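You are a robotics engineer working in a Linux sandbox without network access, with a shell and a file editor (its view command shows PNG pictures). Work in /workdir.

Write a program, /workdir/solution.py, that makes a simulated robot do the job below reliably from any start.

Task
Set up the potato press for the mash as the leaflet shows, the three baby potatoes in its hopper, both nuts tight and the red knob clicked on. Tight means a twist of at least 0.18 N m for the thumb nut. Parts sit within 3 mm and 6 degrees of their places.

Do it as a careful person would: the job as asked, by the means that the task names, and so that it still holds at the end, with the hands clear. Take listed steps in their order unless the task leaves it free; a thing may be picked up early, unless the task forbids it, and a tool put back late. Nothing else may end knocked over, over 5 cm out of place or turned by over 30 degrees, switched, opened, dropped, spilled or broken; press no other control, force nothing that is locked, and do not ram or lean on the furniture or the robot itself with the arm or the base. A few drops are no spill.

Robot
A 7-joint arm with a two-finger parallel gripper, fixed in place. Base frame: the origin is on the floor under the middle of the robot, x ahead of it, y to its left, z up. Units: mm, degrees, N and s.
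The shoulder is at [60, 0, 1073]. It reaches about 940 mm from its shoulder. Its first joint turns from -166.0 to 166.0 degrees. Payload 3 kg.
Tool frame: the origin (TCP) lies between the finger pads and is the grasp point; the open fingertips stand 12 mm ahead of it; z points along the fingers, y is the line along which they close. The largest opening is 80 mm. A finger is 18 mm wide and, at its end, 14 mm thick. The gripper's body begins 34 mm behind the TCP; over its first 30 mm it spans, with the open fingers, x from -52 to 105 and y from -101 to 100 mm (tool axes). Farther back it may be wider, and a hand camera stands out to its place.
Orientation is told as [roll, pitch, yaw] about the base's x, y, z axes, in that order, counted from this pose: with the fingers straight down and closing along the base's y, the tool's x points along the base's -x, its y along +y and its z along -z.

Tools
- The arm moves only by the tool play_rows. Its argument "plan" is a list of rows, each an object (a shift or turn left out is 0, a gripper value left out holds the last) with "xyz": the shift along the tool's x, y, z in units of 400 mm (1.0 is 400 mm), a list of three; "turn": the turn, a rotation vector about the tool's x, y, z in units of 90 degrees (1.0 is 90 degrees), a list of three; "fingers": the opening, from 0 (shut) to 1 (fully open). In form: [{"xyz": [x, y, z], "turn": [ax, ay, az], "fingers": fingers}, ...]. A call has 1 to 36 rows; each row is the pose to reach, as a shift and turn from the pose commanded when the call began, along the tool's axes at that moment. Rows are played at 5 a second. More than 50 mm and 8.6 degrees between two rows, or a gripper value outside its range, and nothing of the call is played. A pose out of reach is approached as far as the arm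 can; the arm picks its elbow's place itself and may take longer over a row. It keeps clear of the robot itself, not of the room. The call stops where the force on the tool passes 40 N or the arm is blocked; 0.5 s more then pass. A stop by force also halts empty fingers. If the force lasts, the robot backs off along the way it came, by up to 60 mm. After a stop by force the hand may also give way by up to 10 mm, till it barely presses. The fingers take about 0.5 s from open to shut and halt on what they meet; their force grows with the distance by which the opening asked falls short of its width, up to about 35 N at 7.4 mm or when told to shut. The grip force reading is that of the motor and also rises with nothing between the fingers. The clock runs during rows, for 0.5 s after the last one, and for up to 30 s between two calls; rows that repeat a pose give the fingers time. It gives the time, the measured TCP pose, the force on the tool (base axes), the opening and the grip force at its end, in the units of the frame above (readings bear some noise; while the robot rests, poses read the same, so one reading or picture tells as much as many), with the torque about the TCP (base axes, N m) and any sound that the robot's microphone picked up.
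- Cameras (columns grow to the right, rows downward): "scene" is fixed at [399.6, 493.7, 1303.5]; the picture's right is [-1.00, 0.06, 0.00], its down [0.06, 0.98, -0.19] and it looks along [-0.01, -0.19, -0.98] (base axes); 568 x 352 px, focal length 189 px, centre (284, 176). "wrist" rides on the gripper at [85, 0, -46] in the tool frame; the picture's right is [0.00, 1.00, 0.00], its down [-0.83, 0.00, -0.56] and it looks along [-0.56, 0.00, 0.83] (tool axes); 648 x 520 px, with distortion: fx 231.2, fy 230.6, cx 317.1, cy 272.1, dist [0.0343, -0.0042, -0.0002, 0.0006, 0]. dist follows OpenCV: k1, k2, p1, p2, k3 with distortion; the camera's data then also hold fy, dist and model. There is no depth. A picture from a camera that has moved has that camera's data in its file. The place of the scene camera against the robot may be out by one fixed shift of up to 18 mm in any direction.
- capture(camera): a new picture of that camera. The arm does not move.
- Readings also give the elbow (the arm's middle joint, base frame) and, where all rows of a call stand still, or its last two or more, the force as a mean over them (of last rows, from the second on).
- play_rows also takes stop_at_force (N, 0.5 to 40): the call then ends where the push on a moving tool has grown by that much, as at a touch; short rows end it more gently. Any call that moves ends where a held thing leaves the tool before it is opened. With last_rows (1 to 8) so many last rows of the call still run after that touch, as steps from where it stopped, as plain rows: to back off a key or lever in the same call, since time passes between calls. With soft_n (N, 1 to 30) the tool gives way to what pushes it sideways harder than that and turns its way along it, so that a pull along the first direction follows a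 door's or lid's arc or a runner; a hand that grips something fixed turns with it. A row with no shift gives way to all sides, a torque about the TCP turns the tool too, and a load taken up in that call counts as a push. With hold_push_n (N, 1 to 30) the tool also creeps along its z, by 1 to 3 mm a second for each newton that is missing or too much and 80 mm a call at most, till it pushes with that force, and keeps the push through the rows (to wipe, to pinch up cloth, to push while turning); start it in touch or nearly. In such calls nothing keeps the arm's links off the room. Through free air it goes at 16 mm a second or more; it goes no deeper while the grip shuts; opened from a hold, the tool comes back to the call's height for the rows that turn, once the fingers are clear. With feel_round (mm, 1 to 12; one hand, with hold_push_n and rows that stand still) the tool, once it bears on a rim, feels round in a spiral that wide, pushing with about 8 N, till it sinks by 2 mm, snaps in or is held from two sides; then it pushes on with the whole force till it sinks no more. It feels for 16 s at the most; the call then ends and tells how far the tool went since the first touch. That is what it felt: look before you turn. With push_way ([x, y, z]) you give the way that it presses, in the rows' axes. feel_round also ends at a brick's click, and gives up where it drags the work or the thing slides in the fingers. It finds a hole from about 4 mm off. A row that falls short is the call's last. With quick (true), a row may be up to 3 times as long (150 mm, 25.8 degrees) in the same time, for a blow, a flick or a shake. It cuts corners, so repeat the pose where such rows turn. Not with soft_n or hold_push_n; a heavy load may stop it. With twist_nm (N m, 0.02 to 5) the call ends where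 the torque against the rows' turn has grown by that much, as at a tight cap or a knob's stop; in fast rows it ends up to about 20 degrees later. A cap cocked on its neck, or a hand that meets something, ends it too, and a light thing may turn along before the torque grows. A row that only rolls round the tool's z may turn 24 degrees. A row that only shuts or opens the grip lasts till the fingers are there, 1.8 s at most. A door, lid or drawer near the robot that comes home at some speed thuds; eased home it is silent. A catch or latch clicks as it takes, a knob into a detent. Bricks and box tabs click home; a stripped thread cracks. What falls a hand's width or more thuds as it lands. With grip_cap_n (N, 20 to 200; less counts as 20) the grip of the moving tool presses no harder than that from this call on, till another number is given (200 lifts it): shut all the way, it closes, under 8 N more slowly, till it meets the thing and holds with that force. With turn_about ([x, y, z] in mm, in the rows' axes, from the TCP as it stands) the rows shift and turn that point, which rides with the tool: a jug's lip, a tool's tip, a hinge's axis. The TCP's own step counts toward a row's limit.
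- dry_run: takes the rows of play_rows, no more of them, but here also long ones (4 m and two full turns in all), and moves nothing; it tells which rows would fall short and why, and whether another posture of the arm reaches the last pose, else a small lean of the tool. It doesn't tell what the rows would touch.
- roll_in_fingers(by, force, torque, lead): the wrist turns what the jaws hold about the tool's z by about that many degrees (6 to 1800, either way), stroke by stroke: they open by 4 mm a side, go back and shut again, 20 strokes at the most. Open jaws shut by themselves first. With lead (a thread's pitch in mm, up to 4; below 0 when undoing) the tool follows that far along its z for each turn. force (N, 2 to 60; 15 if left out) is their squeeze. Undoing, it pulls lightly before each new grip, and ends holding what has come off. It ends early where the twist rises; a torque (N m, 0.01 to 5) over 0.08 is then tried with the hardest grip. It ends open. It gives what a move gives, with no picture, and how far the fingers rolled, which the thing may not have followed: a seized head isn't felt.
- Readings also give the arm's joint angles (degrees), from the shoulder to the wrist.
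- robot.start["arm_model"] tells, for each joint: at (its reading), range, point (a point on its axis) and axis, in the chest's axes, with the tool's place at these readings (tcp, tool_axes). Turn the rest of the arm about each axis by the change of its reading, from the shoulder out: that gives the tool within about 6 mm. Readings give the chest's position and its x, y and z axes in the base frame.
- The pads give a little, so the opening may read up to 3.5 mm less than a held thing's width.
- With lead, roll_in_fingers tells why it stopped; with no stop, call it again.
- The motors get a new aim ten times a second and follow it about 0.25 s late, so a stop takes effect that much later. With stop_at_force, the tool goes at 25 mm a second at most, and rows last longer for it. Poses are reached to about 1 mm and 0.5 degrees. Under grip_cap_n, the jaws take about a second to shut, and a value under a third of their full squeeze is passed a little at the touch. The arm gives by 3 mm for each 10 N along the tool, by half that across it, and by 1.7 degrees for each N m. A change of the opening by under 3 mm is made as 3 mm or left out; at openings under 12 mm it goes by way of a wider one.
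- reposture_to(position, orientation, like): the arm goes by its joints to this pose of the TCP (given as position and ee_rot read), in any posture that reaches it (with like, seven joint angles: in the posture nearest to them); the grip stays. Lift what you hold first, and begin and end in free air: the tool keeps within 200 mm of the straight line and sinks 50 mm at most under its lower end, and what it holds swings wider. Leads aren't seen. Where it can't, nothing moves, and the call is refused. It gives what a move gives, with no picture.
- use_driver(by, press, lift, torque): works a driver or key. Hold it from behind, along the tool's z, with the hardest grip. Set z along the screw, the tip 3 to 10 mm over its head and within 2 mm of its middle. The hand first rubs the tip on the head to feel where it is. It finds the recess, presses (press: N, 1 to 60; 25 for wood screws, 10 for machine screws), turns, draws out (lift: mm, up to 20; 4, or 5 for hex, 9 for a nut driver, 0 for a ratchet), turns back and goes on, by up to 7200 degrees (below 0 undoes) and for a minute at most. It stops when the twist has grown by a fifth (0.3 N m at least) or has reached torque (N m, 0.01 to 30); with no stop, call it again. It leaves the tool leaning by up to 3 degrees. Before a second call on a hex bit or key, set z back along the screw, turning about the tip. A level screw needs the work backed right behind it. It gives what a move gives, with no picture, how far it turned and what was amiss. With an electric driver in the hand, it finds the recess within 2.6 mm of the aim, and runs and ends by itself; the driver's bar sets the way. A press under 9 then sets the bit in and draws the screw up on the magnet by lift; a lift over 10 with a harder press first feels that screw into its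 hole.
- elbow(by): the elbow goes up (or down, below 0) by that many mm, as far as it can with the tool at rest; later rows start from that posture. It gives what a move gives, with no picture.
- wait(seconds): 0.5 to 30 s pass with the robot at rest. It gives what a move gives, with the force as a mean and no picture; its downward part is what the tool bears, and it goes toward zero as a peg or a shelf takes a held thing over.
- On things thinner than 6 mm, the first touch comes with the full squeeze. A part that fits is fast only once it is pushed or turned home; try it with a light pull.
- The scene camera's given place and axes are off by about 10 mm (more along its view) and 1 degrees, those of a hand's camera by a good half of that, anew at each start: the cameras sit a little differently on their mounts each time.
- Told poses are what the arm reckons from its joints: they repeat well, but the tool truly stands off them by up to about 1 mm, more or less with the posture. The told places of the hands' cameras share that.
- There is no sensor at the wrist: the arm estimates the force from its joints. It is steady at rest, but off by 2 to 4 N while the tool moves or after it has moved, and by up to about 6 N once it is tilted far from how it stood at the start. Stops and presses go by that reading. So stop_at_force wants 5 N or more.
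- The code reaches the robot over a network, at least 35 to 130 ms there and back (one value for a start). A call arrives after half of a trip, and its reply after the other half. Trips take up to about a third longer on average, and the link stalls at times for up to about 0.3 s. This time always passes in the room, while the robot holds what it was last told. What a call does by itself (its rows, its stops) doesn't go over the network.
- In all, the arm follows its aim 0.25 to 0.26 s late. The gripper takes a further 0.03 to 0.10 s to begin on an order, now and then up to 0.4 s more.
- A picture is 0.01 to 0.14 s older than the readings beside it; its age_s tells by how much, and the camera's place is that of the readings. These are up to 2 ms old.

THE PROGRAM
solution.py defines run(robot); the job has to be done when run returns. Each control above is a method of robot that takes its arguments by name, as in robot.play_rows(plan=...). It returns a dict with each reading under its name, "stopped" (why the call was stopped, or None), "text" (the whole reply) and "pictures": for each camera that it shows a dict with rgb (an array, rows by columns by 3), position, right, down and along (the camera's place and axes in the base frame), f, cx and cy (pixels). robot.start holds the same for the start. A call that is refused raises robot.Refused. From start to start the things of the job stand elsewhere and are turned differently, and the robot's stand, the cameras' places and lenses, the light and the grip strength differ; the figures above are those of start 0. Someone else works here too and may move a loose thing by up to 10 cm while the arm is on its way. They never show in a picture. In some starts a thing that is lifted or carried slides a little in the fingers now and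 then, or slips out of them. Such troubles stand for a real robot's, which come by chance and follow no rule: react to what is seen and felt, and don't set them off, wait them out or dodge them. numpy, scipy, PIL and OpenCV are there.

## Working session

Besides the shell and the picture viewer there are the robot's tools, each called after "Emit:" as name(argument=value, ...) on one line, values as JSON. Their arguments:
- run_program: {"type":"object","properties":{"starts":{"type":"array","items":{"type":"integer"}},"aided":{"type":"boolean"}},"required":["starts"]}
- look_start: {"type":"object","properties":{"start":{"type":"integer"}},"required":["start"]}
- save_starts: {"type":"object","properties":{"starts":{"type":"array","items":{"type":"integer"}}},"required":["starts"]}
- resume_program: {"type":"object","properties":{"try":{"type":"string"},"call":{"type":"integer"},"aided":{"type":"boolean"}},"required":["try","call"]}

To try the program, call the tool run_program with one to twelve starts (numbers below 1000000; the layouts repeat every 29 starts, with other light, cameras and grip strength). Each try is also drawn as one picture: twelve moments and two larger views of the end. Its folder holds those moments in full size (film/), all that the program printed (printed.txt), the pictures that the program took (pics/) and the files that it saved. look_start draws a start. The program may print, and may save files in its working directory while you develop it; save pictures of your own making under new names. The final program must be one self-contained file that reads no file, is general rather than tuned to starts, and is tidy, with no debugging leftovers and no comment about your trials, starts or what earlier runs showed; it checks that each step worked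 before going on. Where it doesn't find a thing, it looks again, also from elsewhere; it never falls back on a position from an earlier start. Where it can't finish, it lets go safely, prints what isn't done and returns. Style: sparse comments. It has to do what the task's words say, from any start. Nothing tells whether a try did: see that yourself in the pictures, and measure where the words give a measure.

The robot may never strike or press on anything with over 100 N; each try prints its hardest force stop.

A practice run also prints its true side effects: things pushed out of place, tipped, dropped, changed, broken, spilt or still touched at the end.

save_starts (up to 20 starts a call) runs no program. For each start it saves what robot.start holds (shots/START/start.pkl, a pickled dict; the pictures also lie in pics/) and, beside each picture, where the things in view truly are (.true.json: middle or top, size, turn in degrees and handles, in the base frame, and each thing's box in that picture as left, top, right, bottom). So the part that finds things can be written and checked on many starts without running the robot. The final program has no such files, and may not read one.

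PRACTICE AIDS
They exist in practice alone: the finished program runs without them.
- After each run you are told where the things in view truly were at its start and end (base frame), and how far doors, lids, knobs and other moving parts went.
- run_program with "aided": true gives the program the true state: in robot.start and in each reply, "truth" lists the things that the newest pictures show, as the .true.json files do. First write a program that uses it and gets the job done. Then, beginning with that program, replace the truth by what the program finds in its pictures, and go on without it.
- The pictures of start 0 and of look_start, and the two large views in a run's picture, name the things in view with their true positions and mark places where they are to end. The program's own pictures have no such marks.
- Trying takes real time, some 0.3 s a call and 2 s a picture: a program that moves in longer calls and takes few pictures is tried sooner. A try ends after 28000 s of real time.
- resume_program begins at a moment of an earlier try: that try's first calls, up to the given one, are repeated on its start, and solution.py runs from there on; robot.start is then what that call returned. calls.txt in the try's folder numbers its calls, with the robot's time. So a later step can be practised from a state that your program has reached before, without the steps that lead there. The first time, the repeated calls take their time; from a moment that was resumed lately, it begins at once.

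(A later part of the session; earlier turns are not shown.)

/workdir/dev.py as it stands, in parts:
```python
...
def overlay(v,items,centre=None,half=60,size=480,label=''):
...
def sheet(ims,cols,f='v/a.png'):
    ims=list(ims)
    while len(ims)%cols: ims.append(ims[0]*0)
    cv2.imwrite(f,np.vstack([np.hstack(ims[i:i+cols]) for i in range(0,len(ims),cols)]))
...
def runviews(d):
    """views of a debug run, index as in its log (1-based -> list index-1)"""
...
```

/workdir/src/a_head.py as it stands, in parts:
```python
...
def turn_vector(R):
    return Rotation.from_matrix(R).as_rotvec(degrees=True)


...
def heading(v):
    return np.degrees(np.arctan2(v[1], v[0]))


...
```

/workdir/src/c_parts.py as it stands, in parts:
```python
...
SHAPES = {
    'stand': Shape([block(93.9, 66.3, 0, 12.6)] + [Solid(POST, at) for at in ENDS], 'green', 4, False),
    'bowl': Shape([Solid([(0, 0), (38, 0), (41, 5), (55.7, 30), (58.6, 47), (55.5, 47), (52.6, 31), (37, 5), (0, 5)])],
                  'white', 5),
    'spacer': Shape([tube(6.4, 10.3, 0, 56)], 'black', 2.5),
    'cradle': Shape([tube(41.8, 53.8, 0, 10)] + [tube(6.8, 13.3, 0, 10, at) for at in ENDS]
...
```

```bash
cd /workdir && cat src/d_view.py src/e_calib.py src/f_find.py
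```

```text
# ---------------------------------------------------------------- pictures

def hand_boxes(opening):
    """The hand as boxes (middle, half sides) in the tool frame; the first four are the fingers."""
    boxes = [((0, s * (opening / 2 + y), z), half)
             for y, z, half in ((7, 1, (9, 7, 11)), (16, -22, (10.5, 11, 13))) for s in (1, -1)]
    boxes += [((0, 0, -45), (23, 103, 11)), ((0, 0, -82), (32, 104, 26)), ((-40, 0, -56), (12, 18, 19)),
              ((92, 0, -54), (17, 15, 17)), ((55, 0, -76), (25, 6, 16)), ((0, 0, -150), (44, 44, 45)),
              ((0, -60, -132), (24, 30, 24))]
    return np.array(boxes, float)


def sample(image, px):
    px = np.asarray(px, np.float32)
    flat = px.reshape(-1, px.shape[-2], 2)
    out = cv2.remap(image, flat, None, cv2.INTER_LINEAR, borderMode=cv2.BORDER_REPLICATE)
    return out.reshape(px.shape[:-1] + image.shape[2:])


def tones(rgb):
    """Redness off the line from wood to grey, blueness, and lightness."""
    r, g, b = np.moveaxis(np.log(np.maximum(rgb, 0) + 6), -1, 0)
    return np.stack([r - g + 0.6 * (b - g), b - g, (r + g + b) / 3], -1)


class View:
    """An undistorted picture with the poses of its camera and of the tool."""

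    def __init__(self, picture, tool=None, opening=80.0, mount=Pose(), wood=USUAL_WOOD):
        self.K = np.array([[picture['f'], 0, picture['cx']], [0, picture.get('fy', picture['f']), picture['cy']], [0, 0, 1]])
        rgb = np.ascontiguousarray(picture['rgb'])
        self.size = np.array(rgb.shape[1::-1])
        dist = np.array(picture.get('dist', np.zeros(5)), float)
        maps = cv2.initUndistortRectifyMap(self.K, dist, None, self.K, tuple(self.size), cv2.CV_32FC1)
        self.rgb = cv2.remap(rgb, *maps, cv2.INTER_CUBIC, borderMode=cv2.BORDER_REPLICATE)
        self.valid = cv2.remap(np.ones(rgb.shape[:2], np.uint8), *maps, cv2.INTER_NEAREST)
        axes = np.array([picture['right'], picture['down'], picture['along']], float).T
        self.told = Pose(picture['position'], Rotation.from_matrix(axes).as_matrix())
        self.camera, self.tool, self.opening, self.wood = self.told @ mount, tool, opening, wood
        self.prepare()

    def prepare(self):
        self.smooth = cv2.GaussianBlur(self.rgb.astype(np.float32), (0, 0), 0.6)
        self.tones = tones(self.smooth)
        dx, dy = (cv2.Sobel(self.smooth, cv2.CV_32F, *order) / 8 for order in ((1, 0), (0, 1)))
        dx, dy = (2 * d - d.mean(2, keepdims=True) for d in (dx, dy))
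        xx, yy, xy = (dx * dx).mean(2), (dy * dy).mean(2), (dx * dy).mean(2)
        total = xx + yy + (1.5 + 0.04 * self.smooth.mean(2)) ** 2
        self.grain = cv2.GaussianBlur(np.dstack([(xx - yy) / total, 2 * xy / total]), (0, 0), 0.6)

    def shrunk(self, factor):
        view = copy.copy(self)
        view.rgb, view.valid = (cv2.resize(image, None, fx=1 / factor, fy=1 / factor, interpolation=cv2.INTER_AREA)
                                for image in (self.rgb, self.valid))
        view.size, view.K = np.array(view.valid.shape[::-1]), self.K / factor
        view.K[:2, 2] += 0.5 / factor - 0.5
        view.prepare()
        return view

    def likeness(self, px, colour):
        low, high = COLOURS[colour] + self.wood
        tone = sample(self.tones, px)
        beyond = np.maximum(np.maximum(low - tone, tone - high), 0) / [0.025, 0.06, 0.2]
        return 1 / (1 + dot(beyond, beyond))

    def edginess(self, px, normal):
        """Near 1 on an edge with that normal, near 0 on plain or mottled ground."""
        x, y = normal.T
        return dot(sample(self.grain, px), np.c_[x * x - y * y, 2 * x * y])

    def project(self, points):
        c = self.camera.local(points)
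        return c[..., :2] / np.maximum(c[..., 2:], 1) * np.diag(self.K)[:2] + self.K[:2, 2]

    def rays(self, px):
        px = np.asarray(px, float)
        return unit(np.c_[(px - self.K[:2, 2]) / np.diag(self.K)[:2], np.ones(len(px))] @ self.camera.R.T)

    def on_level(self, px, z):
        rays = self.rays(px)
        return self.camera.t + rays * ((z - self.camera.t[2]) / np.minimum(rays[:, 2:], -1e-3))

    def slope(self, points):
        """Pixels moved for each mm of a point, as 2 x 3 matrices."""
        c = self.camera.local(points)
        rows = self.camera.R.T[None, :2] - (c[:, :2] / c[:, 2:])[..., None] * self.camera.axis
        return rows * self.K[0, 0] / c[:, 2, None, None]

    def shows(self, points, margin=1.0):
        """Whether points lie in the picture and are not behind the hand."""
        px = self.project(points)
        seen = ((px > 3) & (px < self.size - 4)).all(1)
        seen[seen] = self.valid[tuple(px[seen, ::-1].astype(int).T)] > 0
        if self.tool is not None:
            eye, boxes = self.tool.local(self.camera.t), hand_boxes(self.opening)[:5]
            way = self.tool.local(points)[:, None] - eye + 1e-6
            a, b = ((boxes[:, 0] + s * (boxes[:, 1] + margin) - eye) / way for s in (-1, 1))
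            enter, leave = np.minimum(a, b).max(2), np.maximum(a, b).min(2)
            seen &= ~((enter < leave) & (enter < 1) & (leave > 0)).any(1)
        return seen


class Outline:
    """The visible edges and some visible surface points of a shape in one view."""

    def __init__(self, shape, pose, view, others=(), most=240):
        eye = pose.local(view.camera.t)
        way = unit(eye - shape.points)
        a, b = (shape.face_a * way).sum(1), (shape.face_b * way).sum(1)
        rim = (a > 0) != (b > 0)

        def visible(points, outward, chosen, most):
            chosen = np.flatnonzero(chosen)
            if len(chosen) > most:
                chosen = np.random.default_rng(0).choice(chosen, most, replace=False)
            chosen = chosen[~shape.hides(points[chosen] + 0.6 * outward[chosen], eye)]
            own = len(chosen)
            chosen = chosen[view.shows(pose(points[chosen]))]
            for other, where in others:
                chosen = chosen[~other.hides(where.local(pose(points[chosen])), where.local(view.camera.t))]
            return chosen, len(chosen) / max(own, 1)

        edge, self.share = visible(shape.points, shape.outward, rim | (shape.sharp & (a > 0) & (b > 0)), most)
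        self.view, self.points, self.along = view, shape.points[edge], shape.along[edge]
        self.weight = np.where(rim[edge], 1.0, 0.4) * shape.length[edge] / shape.length.mean()
        self.surface = shape.skin[visible(shape.skin, shape.facing, dot(shape.facing, unit(eye - shape.skin)) > 0.35, most // 3)[0]]

    def placed(self, pose):
        """Edge points in space and in the picture, their normals there, and the pixel slopes."""
        points = pose(self.points)
        slope = self.view.slope(points)
        along = unit(np.einsum('nij,nj->ni', slope, self.along @ pose.R.T))
        return points, self.view.project(points), along[:, ::-1] * [1, -1], slope


def nearest_edges(view, px, normal, reach):
    """Offset along each normal of the likeliest edge within reach, and its strength from 0 to 1."""
    steps = np.arange(-reach - 1, reach + 1.01, 0.5)
    line = px[:, None] + steps[:, None] * normal[:, None]
    side = (normal[:, ::-1] * [1, -1])[:, None]
    colours = sum(sample(view.smooth, line + k * side) for k in (-1, 0, 1)) / 3
    change = colours[:, 2:] - colours[:, :-2]
    level = colours[:, 1:-1].mean(2)
    tint = change - change.mean(2, keepdims=True)
    rise = np.sqrt(change.mean(2) ** 2 + 4 * (tint ** 2).mean(2))
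    left, mid, right = rise[:, :-2], rise[:, 1:-1], rise[:, 2:]
    offset = steps[2:-2] + 0.25 * (left - right) / np.minimum(left - 2 * mid + right, -1e-6)
    contrast = (mid / (1.5 + 0.04 * level[:, 1:-1])) ** 2
    strength = np.where((mid >= left) & (mid > right), contrast / (1 + contrast), 0)
    best = (strength * contrast ** 0.2 * np.exp(-(steps[2:-2] / reach) ** 2 * 1.5)).argmax(1)
    rows = np.arange(len(px))
    return np.clip(offset[rows, best], -reach, reach), strength[rows, best]


def refine(shape, pose, views, slack, others=(), reaches=(4, 3, 2, 2), frame=np.eye(3), prior=None, pivot=None):
    """Fit a pose to the edges in the views; slack is its play (mm, degrees) along and about frame's axes."""
    prior = prior or pose
    pivot = shape.middle if pivot is None else pivot
    stiffness = np.diag(1 / np.asarray(slack, float)) @ np.kron(np.eye(2), frame.T)
    for reach in reaches:
        rows = []
        for view in views:
            outline = Outline(shape, pose, view, others)
            if len(outline.points) > 5:
                points, px, normal, slope = outline.placed(pose)
                offset, strength = nearest_edges(view, px, normal, reach)
                shift = np.einsum('ni,nij->nj', normal, slope)
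                spin = np.cross(points - pose(pivot), shift) * np.pi / 180
                rows.append(np.c_[shift, spin, offset, strength * outline.weight])
        if not rows:
            break
        rows = np.vstack(rows)
        J, offset, weight = rows[:, :6], rows[:, 6], rows[:, 7]
        drift = np.r_[pose(pivot) - prior(pivot), turn_vector(pose.R @ prior.R.T)]
        step = np.zeros(6)
        for scale in reach * np.array([0.6, 0.4, 0.3, 0.25, 0.25]):
            w = weight / (1 + ((offset - J @ step) / scale) ** 2) ** 2
            step = np.linalg.solve(J.T * w @ J + stiffness.T @ stiffness,
                                   J.T * w @ offset - stiffness.T @ stiffness @ drift)
        pose = pose.turned(turn(step[3:], np.linalg.norm(step[3:])), pose(pivot)).shifted(step[:3])
    return pose


def calibrate(views):
    """The hand camera's true pose against its told one, from features matched between views."""
    sift = cv2.SIFT_create(2000, contrastThreshold=0.015, enable_precise_upscale=True)
    found = []
    for view in views:
        grey = cv2.createCLAHE(2.0, (6, 6)).apply(cv2.cvtColor(view.rgb, cv2.COLOR_RGB2GRAY))
        keys, looks = sift.detectAndCompute(grey, None)
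        rays = view.rays([k.pt for k in keys])
        free = view.shows(view.camera.t + 300 * rays, margin=8)
        found.append((rays[free] @ view.camera.R, np.sqrt(looks / looks.sum(1, keepdims=True))[free]))
    pairs = []
    for (i, (rays_i, looks_i)), (j, (rays_j, looks_j)) in itertools.combinations(enumerate(found), 2):
        gap = np.sqrt(np.maximum(2 - 2 * looks_i @ looks_j.T, 0))
        rows, (best, second) = np.arange(len(gap)), np.argpartition(gap, 1, axis=1)[:, :2].T
        sure = (gap[rows, best] < 0.8 * gap[rows, second]) & (gap.argmin(0)[best] == rows)
        pairs.append(np.c_[np.tile([i, j], (sure.sum(), 1)), rays_i[sure], rays_j[best[sure]]])
    pairs = np.vstack(pairs)
    i, j = pairs[:, :2].astype(int).T

    def mount(x):
        return Pose(x[:3], turn(x[3:], np.linalg.norm(x[3:])))

    def misses(x):
        cameras = [view.told @ mount(x) for view in views]
        t, R = np.array([c.t for c in cameras]), np.array([c.R for c in cameras])
        a, b = np.einsum('nij,nj->ni', R[i], pairs[:, 2:5]), np.einsum('nij,nj->ni', R[j], pairs[:, 5:])
        across_a, across_b = np.cross(t[j] - t[i], a), np.cross(t[j] - t[i], b)
        return views[0].K[0, 0] * (across_a * b).sum(1) / np.sqrt((across_a ** 2 + across_b ** 2).sum(1) + 1e-9)

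    x = np.zeros(6)
    for scale in (4, 2, 1, 0.4):
        x = least_squares(lambda x: np.r_[misses(x), x / [30, 30, 30, 3, 3, 3]], x, loss='cauchy', f_scale=scale,
                          x_scale=[5, 5, 5, 1, 1, 1]).x
    return mount(x)


# ---------------------------------------------------------------- finding things

def match(shape, pose, views, others=(), shifts=np.zeros((1, 3)), most=240):
    """How well edges and colour bear out the pose, for each shift of it: from about 0 to 1."""
    edges, colour, total = np.zeros(len(shifts)), np.zeros(len(shifts)), 0.0
    for view in views:
        if view.camera.local(pose(shape.middle))[2] < 30:
            continue
        outline = Outline(shape, pose, view, others, most)
        if len(outline.points) > 5 and len(outline.surface) > 2:
            points, _, normal, _ = outline.placed(pose)
            weight = outline.share / np.linalg.norm(pose(shape.middle) - view.camera.t)
            edges += weight * view.edginess(view.project(points + shifts[:, None]), normal) @ outline.weight / outline.weight.sum()
            colour += weight * view.likeness(view.project(pose(outline.surface) + shifts[:, None]), shape.colour).mean(1)
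            total += weight
    return np.maximum(edges, 0) * colour / (total + 1e-4) ** 2


def ground(board, points):
    u, v, _ = np.moveaxis(board.local(points), -1, 0)
    return board.t[2] - BOARD_THICK * ((abs(u) > BOARD_HALF[0]) | (abs(v) > BOARD_HALF[1]))


def resting(board, shape, R, middles):
    """Origins of the shape when it is lowered onto the board or the table with its middle over these points."""
    points = (shape.points - shape.middle) @ R.T
    points = points[points[:, 2] < points[:, 2].min() + BOARD_THICK]
    points = points[np.random.default_rng(0).permutation(len(points))[:60]]
    middles = middles * [1, 1, 0]
    lift = (ground(board, middles[:, None] + points) - points[:, 2]).max(1)
    return middles + lift[:, None] * Z - R @ shape.middle


def standing(board, shape, place):
    """The attitudes in which a part may stand near a place: upright, or askew over the board's edge."""
    if not shape.round:
        return [turn(Z, yaw) for yaw in range(0, 180, int(np.clip(500 / shape.radius, 5, 30)))]
    place, attitudes = board.local(place), [np.eye(3)]
    for k in (0, 1):
        if abs(abs(place[k]) - BOARD_HALF[k]) < shape.radius + 35:
            hinge = np.cross(Z, board.R[:, k] * np.sign(place[k]))
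            attitudes += [turn(hinge, tilt) for tilt in ((12, 20) if shape.radius > 30 else (15, 30, 50))]
    return attitudes


def fallen(board, shape, place):
    """The attitudes in which a round part lies when it has fallen over."""
    if not shape.round:
        return []
    profile = np.c_[np.hypot(*shape.points[:, :2].T), shape.points[:, 2] - shape.cloud[:, 2].mean()].round(1)
    hull = ConvexHull(np.vstack([profile, profile * [-1, 1]]))
    attitudes = []
    for ends, (out, up, _) in zip(hull.points[hull.simplices], hull.equations):
        tilt, along = np.degrees(np.arctan2(out, -up)), ends @ [up, -out]
        if along.prod() < 0 and np.ptp(along) > 6 and abs(tilt) > 175:
            attitudes.append(turn(X, 180))
        elif along.prod() < 0 and np.ptp(along) > 6 and tilt > 30:
            attitudes += [turn(Z, yaw) @ turn(X, tilt) for yaw in range(0, 360, 15)]
    return attitudes


def nearest_views(views, place):
    return sorted(views, key=lambda view: np.linalg.norm(view.camera.t - place))[:4]


def search(shape, views, board, spots, others=(), attitudes=standing, tries=6):
    """Poses (with their match, best first) at which a part seems to rest, in the 60 mm squares round the spots."""
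    step = 3 if shape.radius < 50 else 5
    square = np.mgrid[-30:30:step, -30:30:step, 0:1].reshape(3, -1).T @ board.R.T
    rough = []
    for spot in spots:
        near = nearest_views(views, spot)
        probes = spot + square + Z * min(shape.height / 2, 8)
        if np.mean([view.likeness(view.project(probes), shape.colour) for view in near], axis=0).max() < 0.45:
            continue
        for R in attitudes(board, shape, spot):
            origins = resting(board, shape, R, spot + square)
            middle = origins.mean(0)
            score = match(shape, Pose(middle, R), near, shifts=origins - middle, most=90)
            rough.append((score.max(), Pose(origins[score.argmax()], R), near))
    found = []
    for _, pose, near in sorted(rough, key=lambda entry: -entry[0]):
        if len(found) < tries and all(np.linalg.norm(pose.t - other.t) > 9 or angle(pose.axis, other.axis) > 9 for _, other in found):
            pose = settle(shape, pose, near, board, others)
            found.append((match(shape, pose, near, others)[0], pose))
    return sorted(found, key=lambda entry: -entry[0])


def settle(shape, pose, views, board, others=(), reaches=(4, 3, 2, 2)):
    """Refine the pose of a part; one that stands about upright on the board or the table stands flat on it."""
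    def upright():
        R = level(pose).R
        flat = Pose(resting(board, shape, R, pose(shape.middle)[None])[0], R)
        return flat if angle(pose.axis, Z) < 6 and pose.t[2] - flat.t[2] < 7 else None

    spin = 0.01 if shape.round else 20
    if not upright():
        pose = refine(shape, pose, views, [9, 9, 2, 9, 9, spin], others, reaches, frame=pose.R)
    return refine(shape, upright(), views, [9, 9, 0.2, 0.01, 0.01, spin], others, reaches) if upright() else pose


def lattice(*axes):
    return np.stack(np.meshgrid(*axes, indexing='ij'), -1).reshape(-1, len(axes))


def find_near(shape, pose, views, frame, pivot, shifts, turns, slack, others=()):
    """The best fit, with its match, among shifts and turns of a pose along and about the frame's axes."""
    coarse = [view.shrunk(3 if np.linalg.norm(pose(shape.middle) - view.camera.t) < 140 else 2) for view in views]
    rough = []
    for spin in turns:
        turned = pose.turned(turn(frame @ spin, np.linalg.norm(spin)), pose(pivot))
        score = match(shape, turned, coarse, others, shifts @ frame.T, 90)
        rough.append((score.max(), turned.shifted(frame @ shifts[score.argmax()])))
    rough.sort(key=lambda entry: -entry[0])
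    fits = [refine(shape, start, views, slack, others, (7, 5, 3, 2), frame, pivot=pivot) for _, start in rough[:4]]
    return max(((match(shape, fit, views, others)[0], fit) for fit in fits), key=lambda entry: entry[0])


def green_patch(view):
    """The middle of a green area as large as the stand's plate, if the view shows one within reach."""
    grid = np.moveaxis(np.mgrid[-400:1000:8, -900:1000:8, BOARD_LEVEL + PLATE_TOP:BOARD_LEVEL + PLATE_TOP + 1], 0, -1)[:, :, 0]
    green = view.likeness(view.project(grid), 'green') * view.shows(grid.reshape(-1, 3)).reshape(grid.shape[:2])
    share = cv2.GaussianBlur(green, (0, 0), 5)
    return grid.reshape(-1, 3)[share.argmax()] if share.max() > 0.6 else None
```

```bash
cd /workdir && cat src/m_arm.py src/n_plan.py; cat dev.py
```

```text
# ---------------------------------------------------------------- the arm

ARM_SHOULDER = np.array([60.0, 0.0, 1073.0])
UPPER_ARM, FOREARM, FOREARM_KINK, WRIST_TO_TCP, WRIST_OFFSET = 327.0, 393.0, 12.1, 207.0, 88.0
TWIST_MIDDLE, TWIST_RANGE, LONGEST_STRETCH = 45.0, 148.0, 713.0


def pointing(yaw, tilt=0.0):
    """Fingers down with the camera looking towards yaw; a positive tilt leans them to the camera's side."""
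    return turn(Z, yaw) @ turn(Y, tilt) @ FINGERS_DOWN


class Postures:
    """How the arm stands, elbow up, at each of some tool poses."""

    def __init__(self, tools):
        self.t, self.R = np.array([p.t for p in tools]), np.array([p.R for p in tools])
        x, z = self.R[:, :, 0], self.R[:, :, 2]
        self.wrist = self.t - WRIST_TO_TCP * z
        for _ in range(4):
            self.stretch = np.linalg.norm(self.wrist - ARM_SHOULDER, axis=1)
            cosine = (self.stretch ** 2 + FOREARM ** 2 - UPPER_ARM ** 2) / (2 * self.stretch * FOREARM)
            droop = np.arccos(np.clip(cosine, -1, 1))[:, None] + np.radians(FOREARM_KINK)
            line = unit(self.wrist - ARM_SHOULDER)
            left = unit(np.cross(Z, line))
            self.forearm = line * np.cos(droop) - np.cross(line, left) * np.sin(droop)
            bend = np.cross(self.forearm, z)
            inward = unit(np.cross(bend + 0.6 * left, z))
            self.wrist = self.t - WRIST_TO_TCP * z + WRIST_OFFSET * inward
        self.stretch = np.linalg.norm(self.wrist - ARM_SHOULDER, axis=1)
        self.hinge = np.cross(z, inward)
        self.twist = wrap(np.degrees(np.arctan2(-dot(self.hinge, x), dot(inward, x))) - TWIST_MIDDLE)
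        self.lean = np.degrees(np.arccos(np.clip(-z[:, 2], -1, 1)))
        self.fine = ((self.stretch < LONGEST_STRETCH) & (self.stretch > 300) & (abs(self.twist) < TWIST_RANGE)
                     & (dot(bend, left) > -0.2) & (abs(self.hinge[:, 2]) < 0.6))
        self.strain = ((self.lean / 45) ** 2 + (self.twist / 300) ** 2 + (np.maximum(self.stretch - 680, 0) / 30) ** 2
                       + 2 * self.hinge[:, 2] ** 2)


def within_reach(tool):
    """The pose, drawn in towards the shoulder as far as needed."""
    for _ in range(3):
        excess = Postures([tool]).stretch[0] - LONGEST_STRETCH
        if excess > 0:
            tool = tool.shifted(unit((ARM_SHOULDER - tool.t) * [1, 1, 0]) * excess)
    return tool


def glide(start, goal, step, step_turn):
    """Poses from start to goal, eased at both ends, turning the way that the last joint allows."""
    def attitude(pose):
        lean = swing(-Z, pose.axis)
        twist = heading(-(lean.T @ pose.R)[:, 0]) - heading(pose.t - ARM_SHOULDER)
        return np.r_[pose.t, turn_vector(lean), wrap(twist - TWIST_MIDDLE) + TWIST_MIDDLE + heading(pose.t - ARM_SHOULDER)]

    a, b = attitude(start), attitude(goal)
    change = b - a
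    count = int(np.ceil(max(np.linalg.norm(change[:3]) / step, np.linalg.norm(change[3:]) / step_turn, 1)))
    shares = np.cumsum([0.5] + [1] * (count - 1) + [0.5]) / count if count > 1 else [1.0]
    rows = [a + change * s for s in shares]
    return [Pose(r[:3], turn(r[3:6], np.linalg.norm(r[3:6])) @ pointing(r[6])) for r in rows]


class Arm:
    def __init__(self, robot):
        self.robot, self.model = robot, robot.start['arm_model']
        self.read(robot.start)

    def read(self, reply):
        attitude = Rotation.from_euler('xyz', reply['ee_rot'], degrees=True).as_matrix()
        self.pose, self.opening, self.reply = Pose(reply['position'], attitude @ FINGERS_DOWN), reply['opening'], reply
        self.force = np.array(reply.get('mean force', reply['wrist_force']), float)
        return not reply['stopped'] and not any('out of reach' in key for key in reply)

    def row(self, pose):
        return {'xyz': (self.pose.local(pose.t) / 400).tolist(), 'turn': (turn_vector(self.pose.R.T @ pose.R) / 90).tolist()}

    def move(self, goal, opening=None, step=40.0, settle=2, **options):
        """Go straight to a pose; False if the arm was stopped or fell short."""
        path = glide(self.pose, goal, step, 7.5) + [goal] * settle
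        fingers = {} if opening is None else {'fingers': float(np.clip(opening / 80, 0, 1))}
        while path:
            near = itertools.takewhile(lambda p: np.linalg.norm(turn_vector(p.R @ self.pose.R.T)) < 170, path[:36])
            plan = [self.row(p) for p in near]
            plan[0].update(fingers)
            path, fingers = path[len(plan):], {}
            if not self.read(self.robot.play_rows(plan=plan, **options)):
                return False
        return True

    def tool_at(self, joints):
        pose = Pose(self.model['tcp'], np.transpose(self.model['tool_axes']))
        for axis, point, change in list(zip(self.model['axis'], self.model['point'], np.subtract(joints, self.model['at'])))[::-1]:
            pose = pose.turned(turn(axis, change), np.array(point))
        return pose

    @property
    def elbow_astray(self):
        left = unit(np.cross(Z, Postures([self.pose]).wrist[0] - ARM_SHOULDER))
        return abs((self.reply['elbow'] - ARM_SHOULDER) @ left) > 15

    def raise_elbow(self):
        """Swing the elbow back over the line from shoulder to wrist, where the clearances count on it."""
        now = np.array(self.reply['joint angles'])
        goal = self.tool_at(now)

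        def misses(joints):
            tool = self.tool_at(joints)
            return np.r_[tool.t - goal.t, 5 * turn_vector(tool.R @ goal.R.T), joints[2], 0.01 * (joints - now)]

        low, high = np.transpose(self.model['range'])
        like = least_squares(misses, np.clip(now, low + 1, high - 1), bounds=(low, high)).x
        with contextlib.suppress(self.robot.Refused):
            self.read(self.robot.reposture_to(position=self.reply['position'], orientation=self.reply['ee_rot'], like=like.tolist()))

    def fingers(self, opening, **options):
        return self.read(self.robot.play_rows(plan=[{'fingers': float(np.clip(opening / 80, 0, 1))}], **options))


# ---------------------------------------------------------------- grasps and clearance

@dataclass(eq=False)
class Thing:
    kind: str
    pose: Pose
    seated: bool = False

    @property
    def shape(self):
        return SHAPES[self.kind]

    @property
    def middle(self):
        return self.pose(self.shape.middle)


@dataclass
class Hold:
    """Where a part is taken, in its own frame; the TCP may be up to `give` higher."""
    at: tuple
    width: float
    give: float = 4.0
    spins: tuple = tuple(range(0, 360, 10))
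    slant: float = 0.0
    play: float = 9.0


PITCHES = (0, -5, 5, -10, 10, -20, 20, -28, 28, -35, 35, -42, 40, 45, 55, 65)
HOLDS = {
    'bowl': [Hold((0, 55.9, 41), 3.5, slant=-10)],
    'spacer': [Hold((0, 0, 48), 20.6, 6)],
    'cradle': [Hold((0, 47.8, 13), 12, spins=tuple(s + e for s in range(-40, 41, 10) for e in (0, 180)))],
    'hopper': [Hold((0, 45.3, 67), 2.5)],
    'disc': [Hold((0, 0, 25), 7, 2)],
    'potato': [Hold((0, 0, 17), 33, 5, play=10)],
    'plunger': [Hold((0, 0, 74), 12)],
    'bar': [Hold((38, 0, 14), 17.6, spins=(0, 180))],
    'bush': [Hold((0, 0, 24), 30, 2)],
    'nut': [Hold((0, 0, 16), 26.4, 3, play=7)],
    'knob': [Hold((0, 0, 15), 41.5, 5, play=7)],
}


@functools.lru_cache(None)
def grasps(kind):
    """(hold, tool pose in the part's frame) for all pitches at which the hand is clear of the part itself."""
    found = []
    for hold in HOLDS[kind]:
        boxes = hand_boxes(hold.width + 2 * hold.play)
        for side, pitch in itertools.product((0, 180), PITCHES):
            tool = Pose(hold.at, turn(X, hold.slant) @ pointing(side, pitch))
            inside = abs(tool.local(SHAPES[kind].points)[:, None] - boxes[:, 0]) < boxes[:, 1] + 2
            if not inside.all(2).any():
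                found += [(hold, Pose(R=turn(Z, spin)) @ tool) for spin in hold.spins]
    return found


@functools.lru_cache(None)
def hand_cloud(opening):
    clouds = []
    for index, (middle, half) in enumerate(hand_boxes(opening)):
        half = half + (index >= 4) * 2
        axes = [np.linspace(-h, h, int(np.ceil(2 * h / (4.5 if index < 2 else 6.5))) + 1) for h in half]
        grid = np.stack(np.meshgrid(*axes), -1).reshape(-1, 3)
        clouds.append(middle + grid[(grid[:, 2] == half[2]) | (abs(grid[:, 0]) == half[0])])
    return np.vstack(clouds).astype(np.float32)


class Relief:
    """Heights of all that stands on the table, on a grid in the board's frame."""
    CELL, CORNER, SIZE = 2.0, np.array([-800.0, -500.0]), np.array([800, 500])
    LINK_RADIUS = 53.0

    def __init__(self, board, things):
        self.board = board
        u, v = self.CORNER[:, None, None] + (np.indices(self.SIZE) + 0.5) * self.CELL
        height = np.where((abs(u) < BOARD_HALF[0]) & (abs(v) < BOARD_HALF[1]), 0, -BOARD_THICK)
        # Keep out of the strip behind the board, where the leaflet and the kitchenware stand.
        height = np.where((u < 20) & (v > 160), np.minimum(1.8 * (v - 160), 280), height)
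        height = np.where((u >= 20) & (v > np.clip(320 - 0.35 * u, 145, 200)), np.where(v > 260, 240, 105), height)
        height = height.astype(np.float32)
        for thing in things:
            points = board.local(thing.pose(thing.shape.cloud))
            np.maximum.at(height, self.cells(points), points[:, 2])
        self.tight = cv2.dilate(height, cv2.getStructuringElement(cv2.MORPH_ELLIPSE, (3, 3))) + 1.5
        self.roomy = cv2.dilate(height, cv2.getStructuringElement(cv2.MORPH_ELLIPSE, (11, 11))) + 1.5
        ball = self.LINK_RADIUS ** 2 - ((np.indices((13, 13)) - 6) ** 2).sum(0) * (5 * self.CELL) ** 2
        coarse = ndimage.grey_dilation(ndimage.maximum_filter(height, 5)[2::5, 2::5], footprint=ball > 0, structure=np.sqrt(abs(ball)))
        self.for_links = coarse.repeat(5, 0).repeat(5, 1)

    def cells(self, points):
        return tuple(np.moveaxis(np.clip((points[..., :2] - self.CORNER) / self.CELL, 0, self.SIZE - 1).astype(int), -1, 0))

    def rise(self, postures, opening, load=np.zeros((0, 3))):
        """How far each pose has to go up to be clear, just so and with room to spare."""
        cloud = np.vstack([hand_cloud(round(opening)), load], dtype=np.float32)
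        R = (self.board.R.T @ postures.R).astype(np.float32)
        points = cloud @ R.swapaxes(1, 2) + self.board.local(postures.t)[:, None].astype(np.float32)
        links = self.board.local([postures.wrist + k * postures.hinge for k in (-15, 30, 75)]
                                 + [postures.wrist + 60 * postures.hinge - k * postures.forearm for k in (50, 100, 150)])
        arm = (self.for_links[self.cells(links)] - links[..., 2]).max(0)
        cells = self.cells(points)
        return [np.maximum((heights[cells] - points[..., 2]).max(1), arm + spare)
                for heights, spare in ((self.tight, 0), (self.roomy, 15))]


@dataclass
class Choice:
    cost: float
    tool: Pose
    hold: Hold = None
    rise: float = 0.0


def pick_choices(thing, relief):
    """The ways to take a thing where it is, best first."""
    choices = []
    for hold in HOLDS[thing.kind]:
        tools = [thing.pose @ tool for h, tool in grasps(thing.kind) if h is hold]
        tools = [tool for tool, fine in zip(tools, Postures(tools).fine) if fine]
        if tools:
            postures = Postures(tools)
            tight, roomy = np.maximum(relief.rise(postures, hold.width + 2 * hold.play), 0)
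            cost = postures.strain + 0.05 * tight + np.minimum((roomy - tight) / 10, 1)
            choices += [Choice(c, tool.shifted(Z * rise), hold)
                        for c, tool, rise in zip(cost, tools, tight) if rise <= hold.give]
    return sorted(choices, key=lambda choice: choice.cost)


def put_choice(held, hold, places, fall, relief):
    """The best tool pose that brings a part (at `held` in the tool frame) to one of the places, or up to `fall` above."""
    tools = [place @ held.inverse() for place in places]
    tight, roomy = np.maximum(relief.rise(Postures(tools), hold.width + 8), 0)
    tools = [tool.shifted(Z * rise) for tool, rise in zip(tools, tight)]
    postures = Postures(tools)
    cost = postures.strain + tight / 50 + np.minimum((roomy - tight) / 10, 1)
    cost[(tight > fall) | ~postures.fine] = np.inf
    best = cost.argmin()
    return Choice(cost[best], tools[best], hold, tight[best])


def plan_transfer(thing, places, fall, relief, in_line=False):
    """The best pick of a thing from which it can be put at one of the places, or None."""
    best, lowest = None, np.inf
    for pick in pick_choices(thing, relief):
        if pick.cost >= lowest:
            break
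        if in_line and angle(pick.tool.axis, -Z) > 1:
            continue
        cost = pick.cost + put_choice(pick.tool.inverse() @ thing.pose, pick.hold, places, fall, relief).cost
        if cost < lowest:
            best, lowest = pick, cost
    return best


def spun(shape, pose, step=10):
    """The poses that look the same as this one."""
    return [pose @ Pose(R=turn(Z, spin)) for spin in range(0, 360, step if shape.round else 180)]


def overlap(a, b):
    """The share of one thing that lies within another."""
    gaps = cKDTree(b.pose(b.shape.cloud)).query(a.pose(a.shape.cloud), distance_upper_bound=4)[0]
    return np.isfinite(gaps).mean()
import glob,pickle,sys,time,os
exec(''.join(open(f).read() for f in sorted(glob.glob('/workdir/src/*.py'))))
np.set_printoptions(suppress=True,precision=2,linewidth=200)
def L(f): return pickle.load(open(f,'rb'))
def mount(x): return Pose(x[:3],Rotation.from_rotvec(x[3:6],degrees=True).as_matrix())
def oldview(f,m=Pose()):
    d=L(f); v=View(d['pic'],Pose(d['p'],d['R']),80,m); v.truth=d['truth']; return v
def overlay(v,items,centre=None,half=60,size=480,label=''):
    c=v.project(centre if centre is not None else items[0][1](items[0][0].middle)); k=size/(2*half)
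    M=np.array([[k,0,size/2-k*c[0]],[0,k,size/2-k*c[1]]])
    im=cv2.warpAffine(np.ascontiguousarray(v.rgb[...,::-1]),M,(size,size),flags=cv2.INTER_CUBIC)
    im=(255*(im/255.)**0.75).astype(np.uint8)
    for sh,po in items:
        o=Outline(sh,po,v,most=2000)
        for q,w in zip(v.project(po(o.points))@M[:,:2].T+M[:,2],o.weight): cv2.circle(im,tuple((q*8).astype(int)),8,(255,0,255),-1,cv2.LINE_AA,3)
    cv2.putText(im,label,(4,16),0,0.5,(0,255,255),1); return im
def sheet(ims,cols,f='v/a.png'):
    ims=list(ims)
    while len(ims)%cols: ims.append(ims[0]*0)
    cv2.imwrite(f,np.vstack([np.hstack(ims[i:i+cols]) for i in range(0,len(ims),cols)]))
NAMES={'catch bowl':'bowl','black spacer':'spacer','hopper cradle':'cradle','steel hopper':'hopper','ricing disc':'disc','boiled baby potato':'potato','plunger':'plunger','cross bar':'bar','guide bush':'bush','thumb nut':'nut','palm knob':'knob','press stand':'stand'}
SV='s0 s1 s2 s3 s4 c0 c1 c2 c3 c4 c5'.split()
DIRS=sorted(glob.glob('/workdir/runs/010_*')+glob.glob('/workdir/runs/013_*'))
def survey(d):
    c=L(d+'/cache.pkl'); m=Pose(*c['m']); return [oldview(f'{d}/{n}.pkl',m) for n in SV],[(k,Pose(t,R)) for k,t,R in c['truth']]
import json
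def runviews(d):
    """views of a debug run, index as in its log (1-based -> list index-1)"""
    M=L(d+'/meta.pkl'); fs=sorted(f for f in glob.glob(d+'/pics/*_wrist.png') if not f.endswith('/000_wrist.png')); fs=fs[len(fs)-len(M):]
    class Lazy:
        meta=M
        def __len__(s): return len(M)
        def __getitem__(s,i):
            m=M[i-1]; f=fs[i-1]; j=json.load(open(f[:-4]+'.json')); j['rgb']=cv2.imread(f)[...,::-1]
            mo=M[-1]['mount']; v=View(j,Pose(*m['tool']),m['opening'],Pose(*mo),M[-1].get('wood',USUAL_WOOD)); v.truth=m['truth']; v.file=f
            v.things=[Thing(k,Pose(*p),s_) for k,p,s_ in m['things']]; v.load=None if m['load'] is None else v.things[m['load']]
            v.held=m['held'] and Pose(*m['held']); v.seen_held=m.get('seen_held') and Pose(*m['seen_held']); v.board=m['board'] and Pose(*m['board']); return v
    return Lazy()
def crop(v,c,half=100,size=400,label=''):
    return overlay(v,[],c,half,size,label)
```

```bash
cd /workdir && cat > lg.sh <<'E'
#!/bin/bash
# short digest of a batch
for d in runs/$1_*; do echo "## $d $(tail -1 $d/calls.txt | cut -c1-50) $(cut -c1-200 $d/printed.txt | tail -2)"; grep -E "MISHAP|SLID|false alarm|parking|clear|gone" $d/log.txt | grep -v "sank and bears" | sed -e "s/{'stopped': .*//" -e 's/  */ /g' | cut -c1-${2:-110} | head -${3:-12}; done
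E
grep -v -E "elbow|found" runs/028_start60/log.txt | sed -e "s/{'stopped': /{/" -e 's/  */ /g' | cut -c1-170 | head -50
```

```text
[1] stand 0.4 [752.8 87.4 792. ] 0.1
[12] stand [747.3 88.3 792.6] -0.0 30.5 [ -1.2 -38.5 427.7]
[12] ===== bowl t 42.0
[12] pick [-413.5 49. 23.4] lean 14.1 cost 1.1
[13] relook 63 [-0.2 -0. -0.1] ERR [ 1.5 1.2 -0.8] t0
[13] closed 0.0 30.5 [0.7 0.8 0.6]
[13] MISHAP the fingers missed the bowl {None, 'mean force': [2.04, 0.81, -0.09], 'moment': [-0.16, 0.27, 0.02], 'opening': 0.0, 'grip_force': 30.5}
[18] gone bowl
[18] ===== bowl t 106.4
[18] pick [-323.9 7.8 23.3] lean 10.0 cost 0.1
[19] relook 65 [-0.2 -0.5 -0. ] ERR [ 1.8 1.3 -0.8] t0
[19] closed 4.8 38.4 [-0.2 -0.8 -0.4]
[20] gripped 37 ERR [ 1. 0.9 -0.9] t0
[21] in hand 57 61 [0.3 0.1 0.3] [0. 0.1 0.1] 4.8 38.9 [21] ERR [-0.6 -1.2 0.2] t0
[21] down 3.5 
[21] down 3.1 
[22] in hand 52 56 [ 0.1 -0.2 -0.1] [ 0.2 0.3 -0.1] 4.8 39.1 [22] ERR [-0.8 -1.2 0.9] t0
[22] down 3.4 
[22] down 3.3 stopped in row 3: the force on the tool 
[22] felt [-4.3 3.3 -4.7] 
[22] down 0.5 
[23] in hand 43 46 [-0.4 -0.4 -0.6] [ 0.7 0.2 -0.3] 4.8 38.8 [23] ERR [-1.2 -1.1 0.6] t1
[24] in hand 60 60 [0.5 0.4 0.7] [-0.6 -0.2 0.3] 4.8 39.8 [24] ERR [-1.7 -0.9 0.8] t1
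[24] down 3.2 stopped in row 7: the force on the tool 
[24] down 3.2 
[24] felt [-1.7 2.6 -4.3] 
[24] down 0.2 
[25] in hand 47 42 [ 0. -0.2 -0.4] [ 0.3 0.7 -0.2] 4.6 38.8 [25] ERR [-1.9 -0.6 1. ] t0
[26] in hand 56 56 [0.1 0.2 0.7] [-0.4 -0.3 0.1] 4.6 39.0 [26] ERR [-1. -1.4 1. ] t1
[26] down 3.3 
[26] down 3.0 
[26] felt [-3.2 2.2 -4. ] 
[26] down 0.3 
[27] in hand 25 37 SLID [-2.2 -1. -1.1] [1.9 1.9 5.8] 5.1 39.2 [27] ERR [-0.7 -1. 0.2] t1
[27] MISHAP the bowl does not go in {None, 'mean force': [6.17, 10.2, 2.24], 'moment': [0.02, -0.04, 0.57], 'opening': 5.1, 'grip_force': 39.2}
[27] parking bowl [-320. 20. 0.]
[28] in hand 11 49 SLID [1.9 1.1 1.2] [-2. -2.3 1. ] 4.6 38.8 [28] ERR [-1.4 -0.8 0.4] t3
[28] down -0.0 
[34] ===== bowl t 264.3
[34] pick [-320.9 19.4 23.3] lean 10.0 cost 0.1
[35] relook 68 [ 0.3 -0.9 -0.1] ERR [ 0.8 1.6 -0.8] t0
[35] closed 4.2 39.0 [-0.4 0.1 -0.6]
[36] gripped 33 ERR [ 1.8 0.3 -0.8] t0
[37] in hand 38 62 SLID [ 1.1 -0.2 1.4] [-0.1 0.4 6.6] 4.2 38.5 [37] ERR [-0.2 -1.1 -0.1] t0
[37] down 2.1 
[37] down 1.8 
[38] in hand 56 56 [ 0.1 -0.5 -0.5] [ 0.3 0.5 -0.1] 4.2 38.8 [38] ERR [-0.8 -1. -0.1] t1
[39] seat 38 [ 0. -0. -0.] 0.5 true [-0.6 2.3 2.1] t4
[39] ===== spacer t 298.6
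[39] pick [ 150.7 -134.7 27.9] lean 0.0 cost 0.0
```

View /workdir/start0/pics/000_wrist.png

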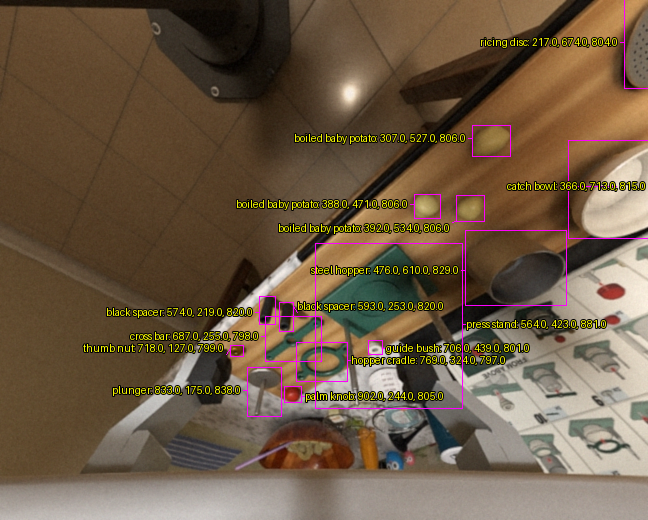

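```bash
cd /workdir && cat > t20.py <<'E'
from dev import *
V=runviews('runs/028_start60')
for i in (1,4,7,12,13,21,22,39):
    v=V[i]
    print(i,[ (t['centre'],t.get('turn')) for t in v.truth if t['name']=='press stand'], v.board and (v.board.t, heading(v.board.R[:,1])))
b=V[13].board
sheet([overlay(V[i],[(SHAPES['stand'],b)],half=130,size=400,label=str(i)) for i in (1,4,7,8,9,10,11,12)],4)
print(V.meta[-1]['mount'][0], turn_vector(V.meta[-1]['mount'][1]))
E
python3 t20.py; for d in runs/028_*; do grep -E "^\[[0-9]+\] stand" $d/log.txt | tr '\n' ' '; echo; done
```

```text
1 [([748.0, 100.0, 881.0], None)] None
4 [([748.0, 100.0, 881.0], None)] (array([752.83,  87.42, 792.  ]), np.float64(0.08381243154852393))
7 [([748.0, 100.0, 881.0], None)] (array([752.83,  87.42, 792.  ]), np.float64(0.08381243154852393))
12 [([748.0, 100.0, 881.0], None)] (array([752.83,  87.42, 792.  ]), np.float64(0.08381243154852393))
13 [] (array([747.29,  88.34, 792.55]), np.float64(-0.04626463985676759))
21 [([748.0, 100.0, 881.0], None)] (array([747.29,  88.34, 792.55]), np.float64(-0.04626463985676759))
22 [([748.0, 100.0, 881.0], None)] (array([747.29,  88.34, 792.55]), np.float64(-0.04626463985676759))
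39 [([748.0, 99.0, 881.0], None)] (array([747.29,  88.34, 792.55]), np.float64(-0.04626463985676759))
[ 5.1  -6.22 12.19] [-0.04  0.91  0.32]
[1] stand 0.6 [563.4 426.1 791.9] 44.9 [12] stand [564.7 423.2 792.2] 44.9 65.8 [ -2.  -45.5 456. ] 
[1] stand 0.4 [752.8  87.4 792. ] 0.1 [12] stand [747.3  88.3 792.6] -0.0 30.5 [ -1.2 -38.5 427.7] 
[1] stand 0.4 [460.2 454.4 792. ] 45.4 [12] stand [458.5 458.7 792.2] 45.0 56.3 [ -0.5 -38.  409.2] 
[1] stand 0.6 [355.  488.2 792. ] 45.7 [12] stand [352.3 494.1 792.3] 45.0 65.3 [ -1.8 -43.3 441.5] 
[1] stand 0.5 [429.1 421.3 792. ] 45.9 [12] stand [422.4 423.2 792.4] 45.0 60.8 [ -0.1 -41.1 421.9] 
[1] stand 0.6 [421.5 421.7 792. ] 44.9 [12] stand [422.5 422.5 791.9] 44.9 62.5 [ -0.9 -28.8 450.7] 
[1] stand 0.5 [565.  421.4 792. ] 43.6 [12] stand [564.5 422.4 792. ] 44.9 64.6 [ -0.3 -35.1 461.1] 
[1] stand 0.6 [498.6 421.7 792. ] 44.4 [12] stand [494.5 423.2 791.8] 44.9 64.4 [ -3.4 -36.8 456.1] 
```

View /workdir/v/a.png

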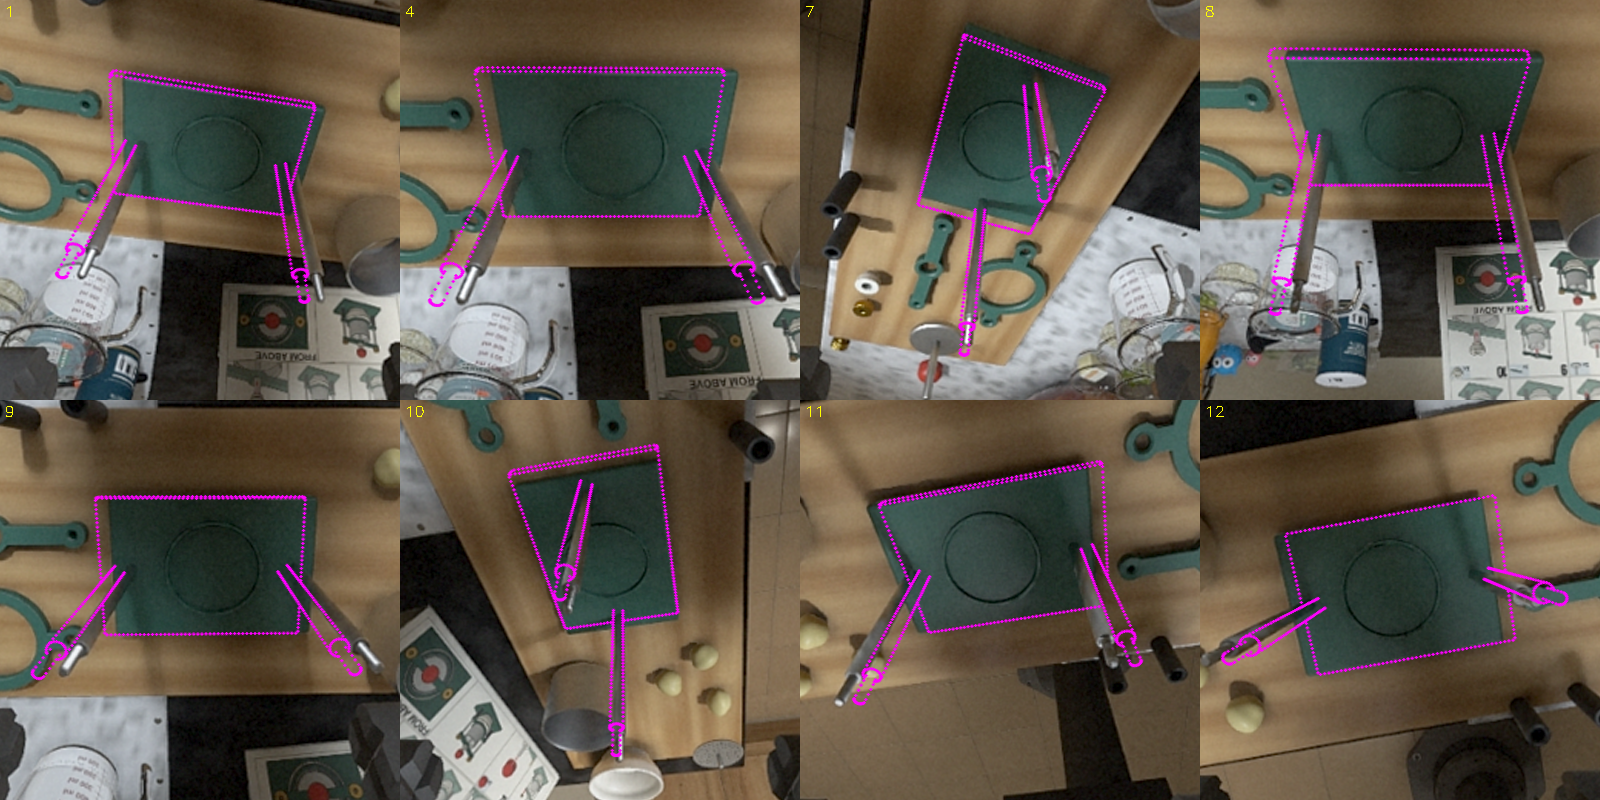

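```bash
cd /workdir && for s in 63 64 83; do echo "## $s"; grep -B4 -A4 "left the tool" runs/028_start$s/log.txt | grep -v elbow | sed -e "s/{'stopped': .*//" -e 's/  */ /g' | cut -c1-130; done; echo; grep -A12 "===== spacer" runs/028_start61/log.txt | grep -v elbow| sed -e "s/{'stopped': .*//" -e 's/  */ /g' | cut -c1-130 | sed -n 10,30p; head -5 runs/028_start63/calls.txt; ls runs/028_start63
```

```text
## 63
[27] pick [214.9 74.8 4.9] lean 0.0 cost 0.0
[28] relook 67 [-0.1 -0.3 0.1] ERR [-0. 0.5 -0.3] t0
[28] closed 13.6 34.6 [-0.1 0.5 0.3]
[29] gripped 50 ERR [ 0.3 -0.1 -0.3] t0
[29] MISHAP stopped in row 5: the held thing left the tool; the commanded pose is now the measured one 
[34] gone cradle
[34] found cradle 44 [199.6 18.3 5. ] 0.0 ERR [-4.4 -0.8 6.7] t8
[34] ===== cradle t 195.8
## 64
[33] pick [214.8 75. 4.9] lean 0.0 cost 0.1
[34] relook 64 [-0.4 -0.6 0. ] ERR [ 1.1 0.3 -0.3] t0
[34] closed 12.2 26.4 [ 0.3 -0.2 -0.4]
[35] gripped 47 ERR [ 0.4 0.1 -0.3] t0
[35] MISHAP stopped in row 5: the held thing left the tool; the commanded pose is now the measured one 
[40] ===== cradle t 245.1
[40] pick [214.5 68.8 4.9] lean 0.0 cost 0.1
[41] relook 74 [0.5 0.3 0.1] ERR [-0.2 -0.3 -0.3] t0
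## 83
[36] pick [-194.9 70.3 37. ] lean 0.0 cost 0.0
[37] relook 59 [-0.9 -0.3 -0.1] ERR [-0.7 -0.5 0.3] t0
[37] closed 4.2 31.1 [-0. 0.7 0.2]
[38] gripped 59 ERR [-0.5 -0.2 0.4] t0
[38] MISHAP stopped in row 6: the held thing left the tool; the commanded pose is now the measured one 
[43] gone hopper
[43] found hopper 50 [-165.8 120.5 37.1] 0.0 ERR [-1.7 0.3 0.2] t0
[43] ===== hopper t 266.3
--
[89] pick [-298.3 41.1 12.6] lean 0.0 cost 0.0
[90] relook 59 [-1.1 0. -0. ] ERR [-0.8 -0.4 -0.3] t0
[90] closed 5.9 31.1 [-0.3 -0.2 -0.3]
[91] gripped 41 ERR [-0.1 -0.5 0.6] t0
[91] MISHAP stopped in row 5: the held thing left the tool; the commanded pose is now the measured one 

[22] ===== spacer t 139.7
[22] pick [93.2 93.2 28. ] lean 0.0 cost 0.0
[23] relook 43 [-0.4 0.3 0. ] ERR [ 0.1 -1.1 -0.1] t0
[23] closed 20.8 34.1 [ 0.2 0.6 -0.1]
[24] gripped 35 ERR [-0.2 -1.5 -0.2] t0
[25] in hand 46 47 [-0.1 0.1 0.2] [-0.1 -0.2 -0. ] 20.8 33.7 [25] ERR [ 1.3 0.2 -0.3] t0
[25] down 0.3 
[26] in hand 49 49 [-0.1 -0.1 0.3] [ 0.1 -0.3 -0. ] 20.8 33.7 [26] ERR [ 1.1 -0.1 -0. ] t0
[27] seat 24 [-0.3 0.7 0.1] 0.2 true [-0.8 -0. 0. ] t0
[28] seat 23 [-0.2 0.8 0.1] 0.2 true [-0.8 -0. 0. ] t0
[29] seat 26 [-0.1 0.6 -0.1] 0.1 true [-0.8 -0. 0. ] t0
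[29] MISHAP the spacer does not sit 
[34] gone spacer
[34] ===== spacer t 196.8
[34] MISHAP the spacer is not to be seen 
[39] ===== spacer t 253.3
[39] MISHAP the spacer is not to be seen 
[44] ===== spacer t 307.7
[44] MISHAP the spacer is not to be seen 
1 2.9 s play_rows
2 2.9 s capture
3 7.0 s play_rows
4 8.2 s play_rows
5 8.3 s capture
calls.txt
film
film.png
log.txt
meta.pkl
pics
printed.txt
solution.py
```

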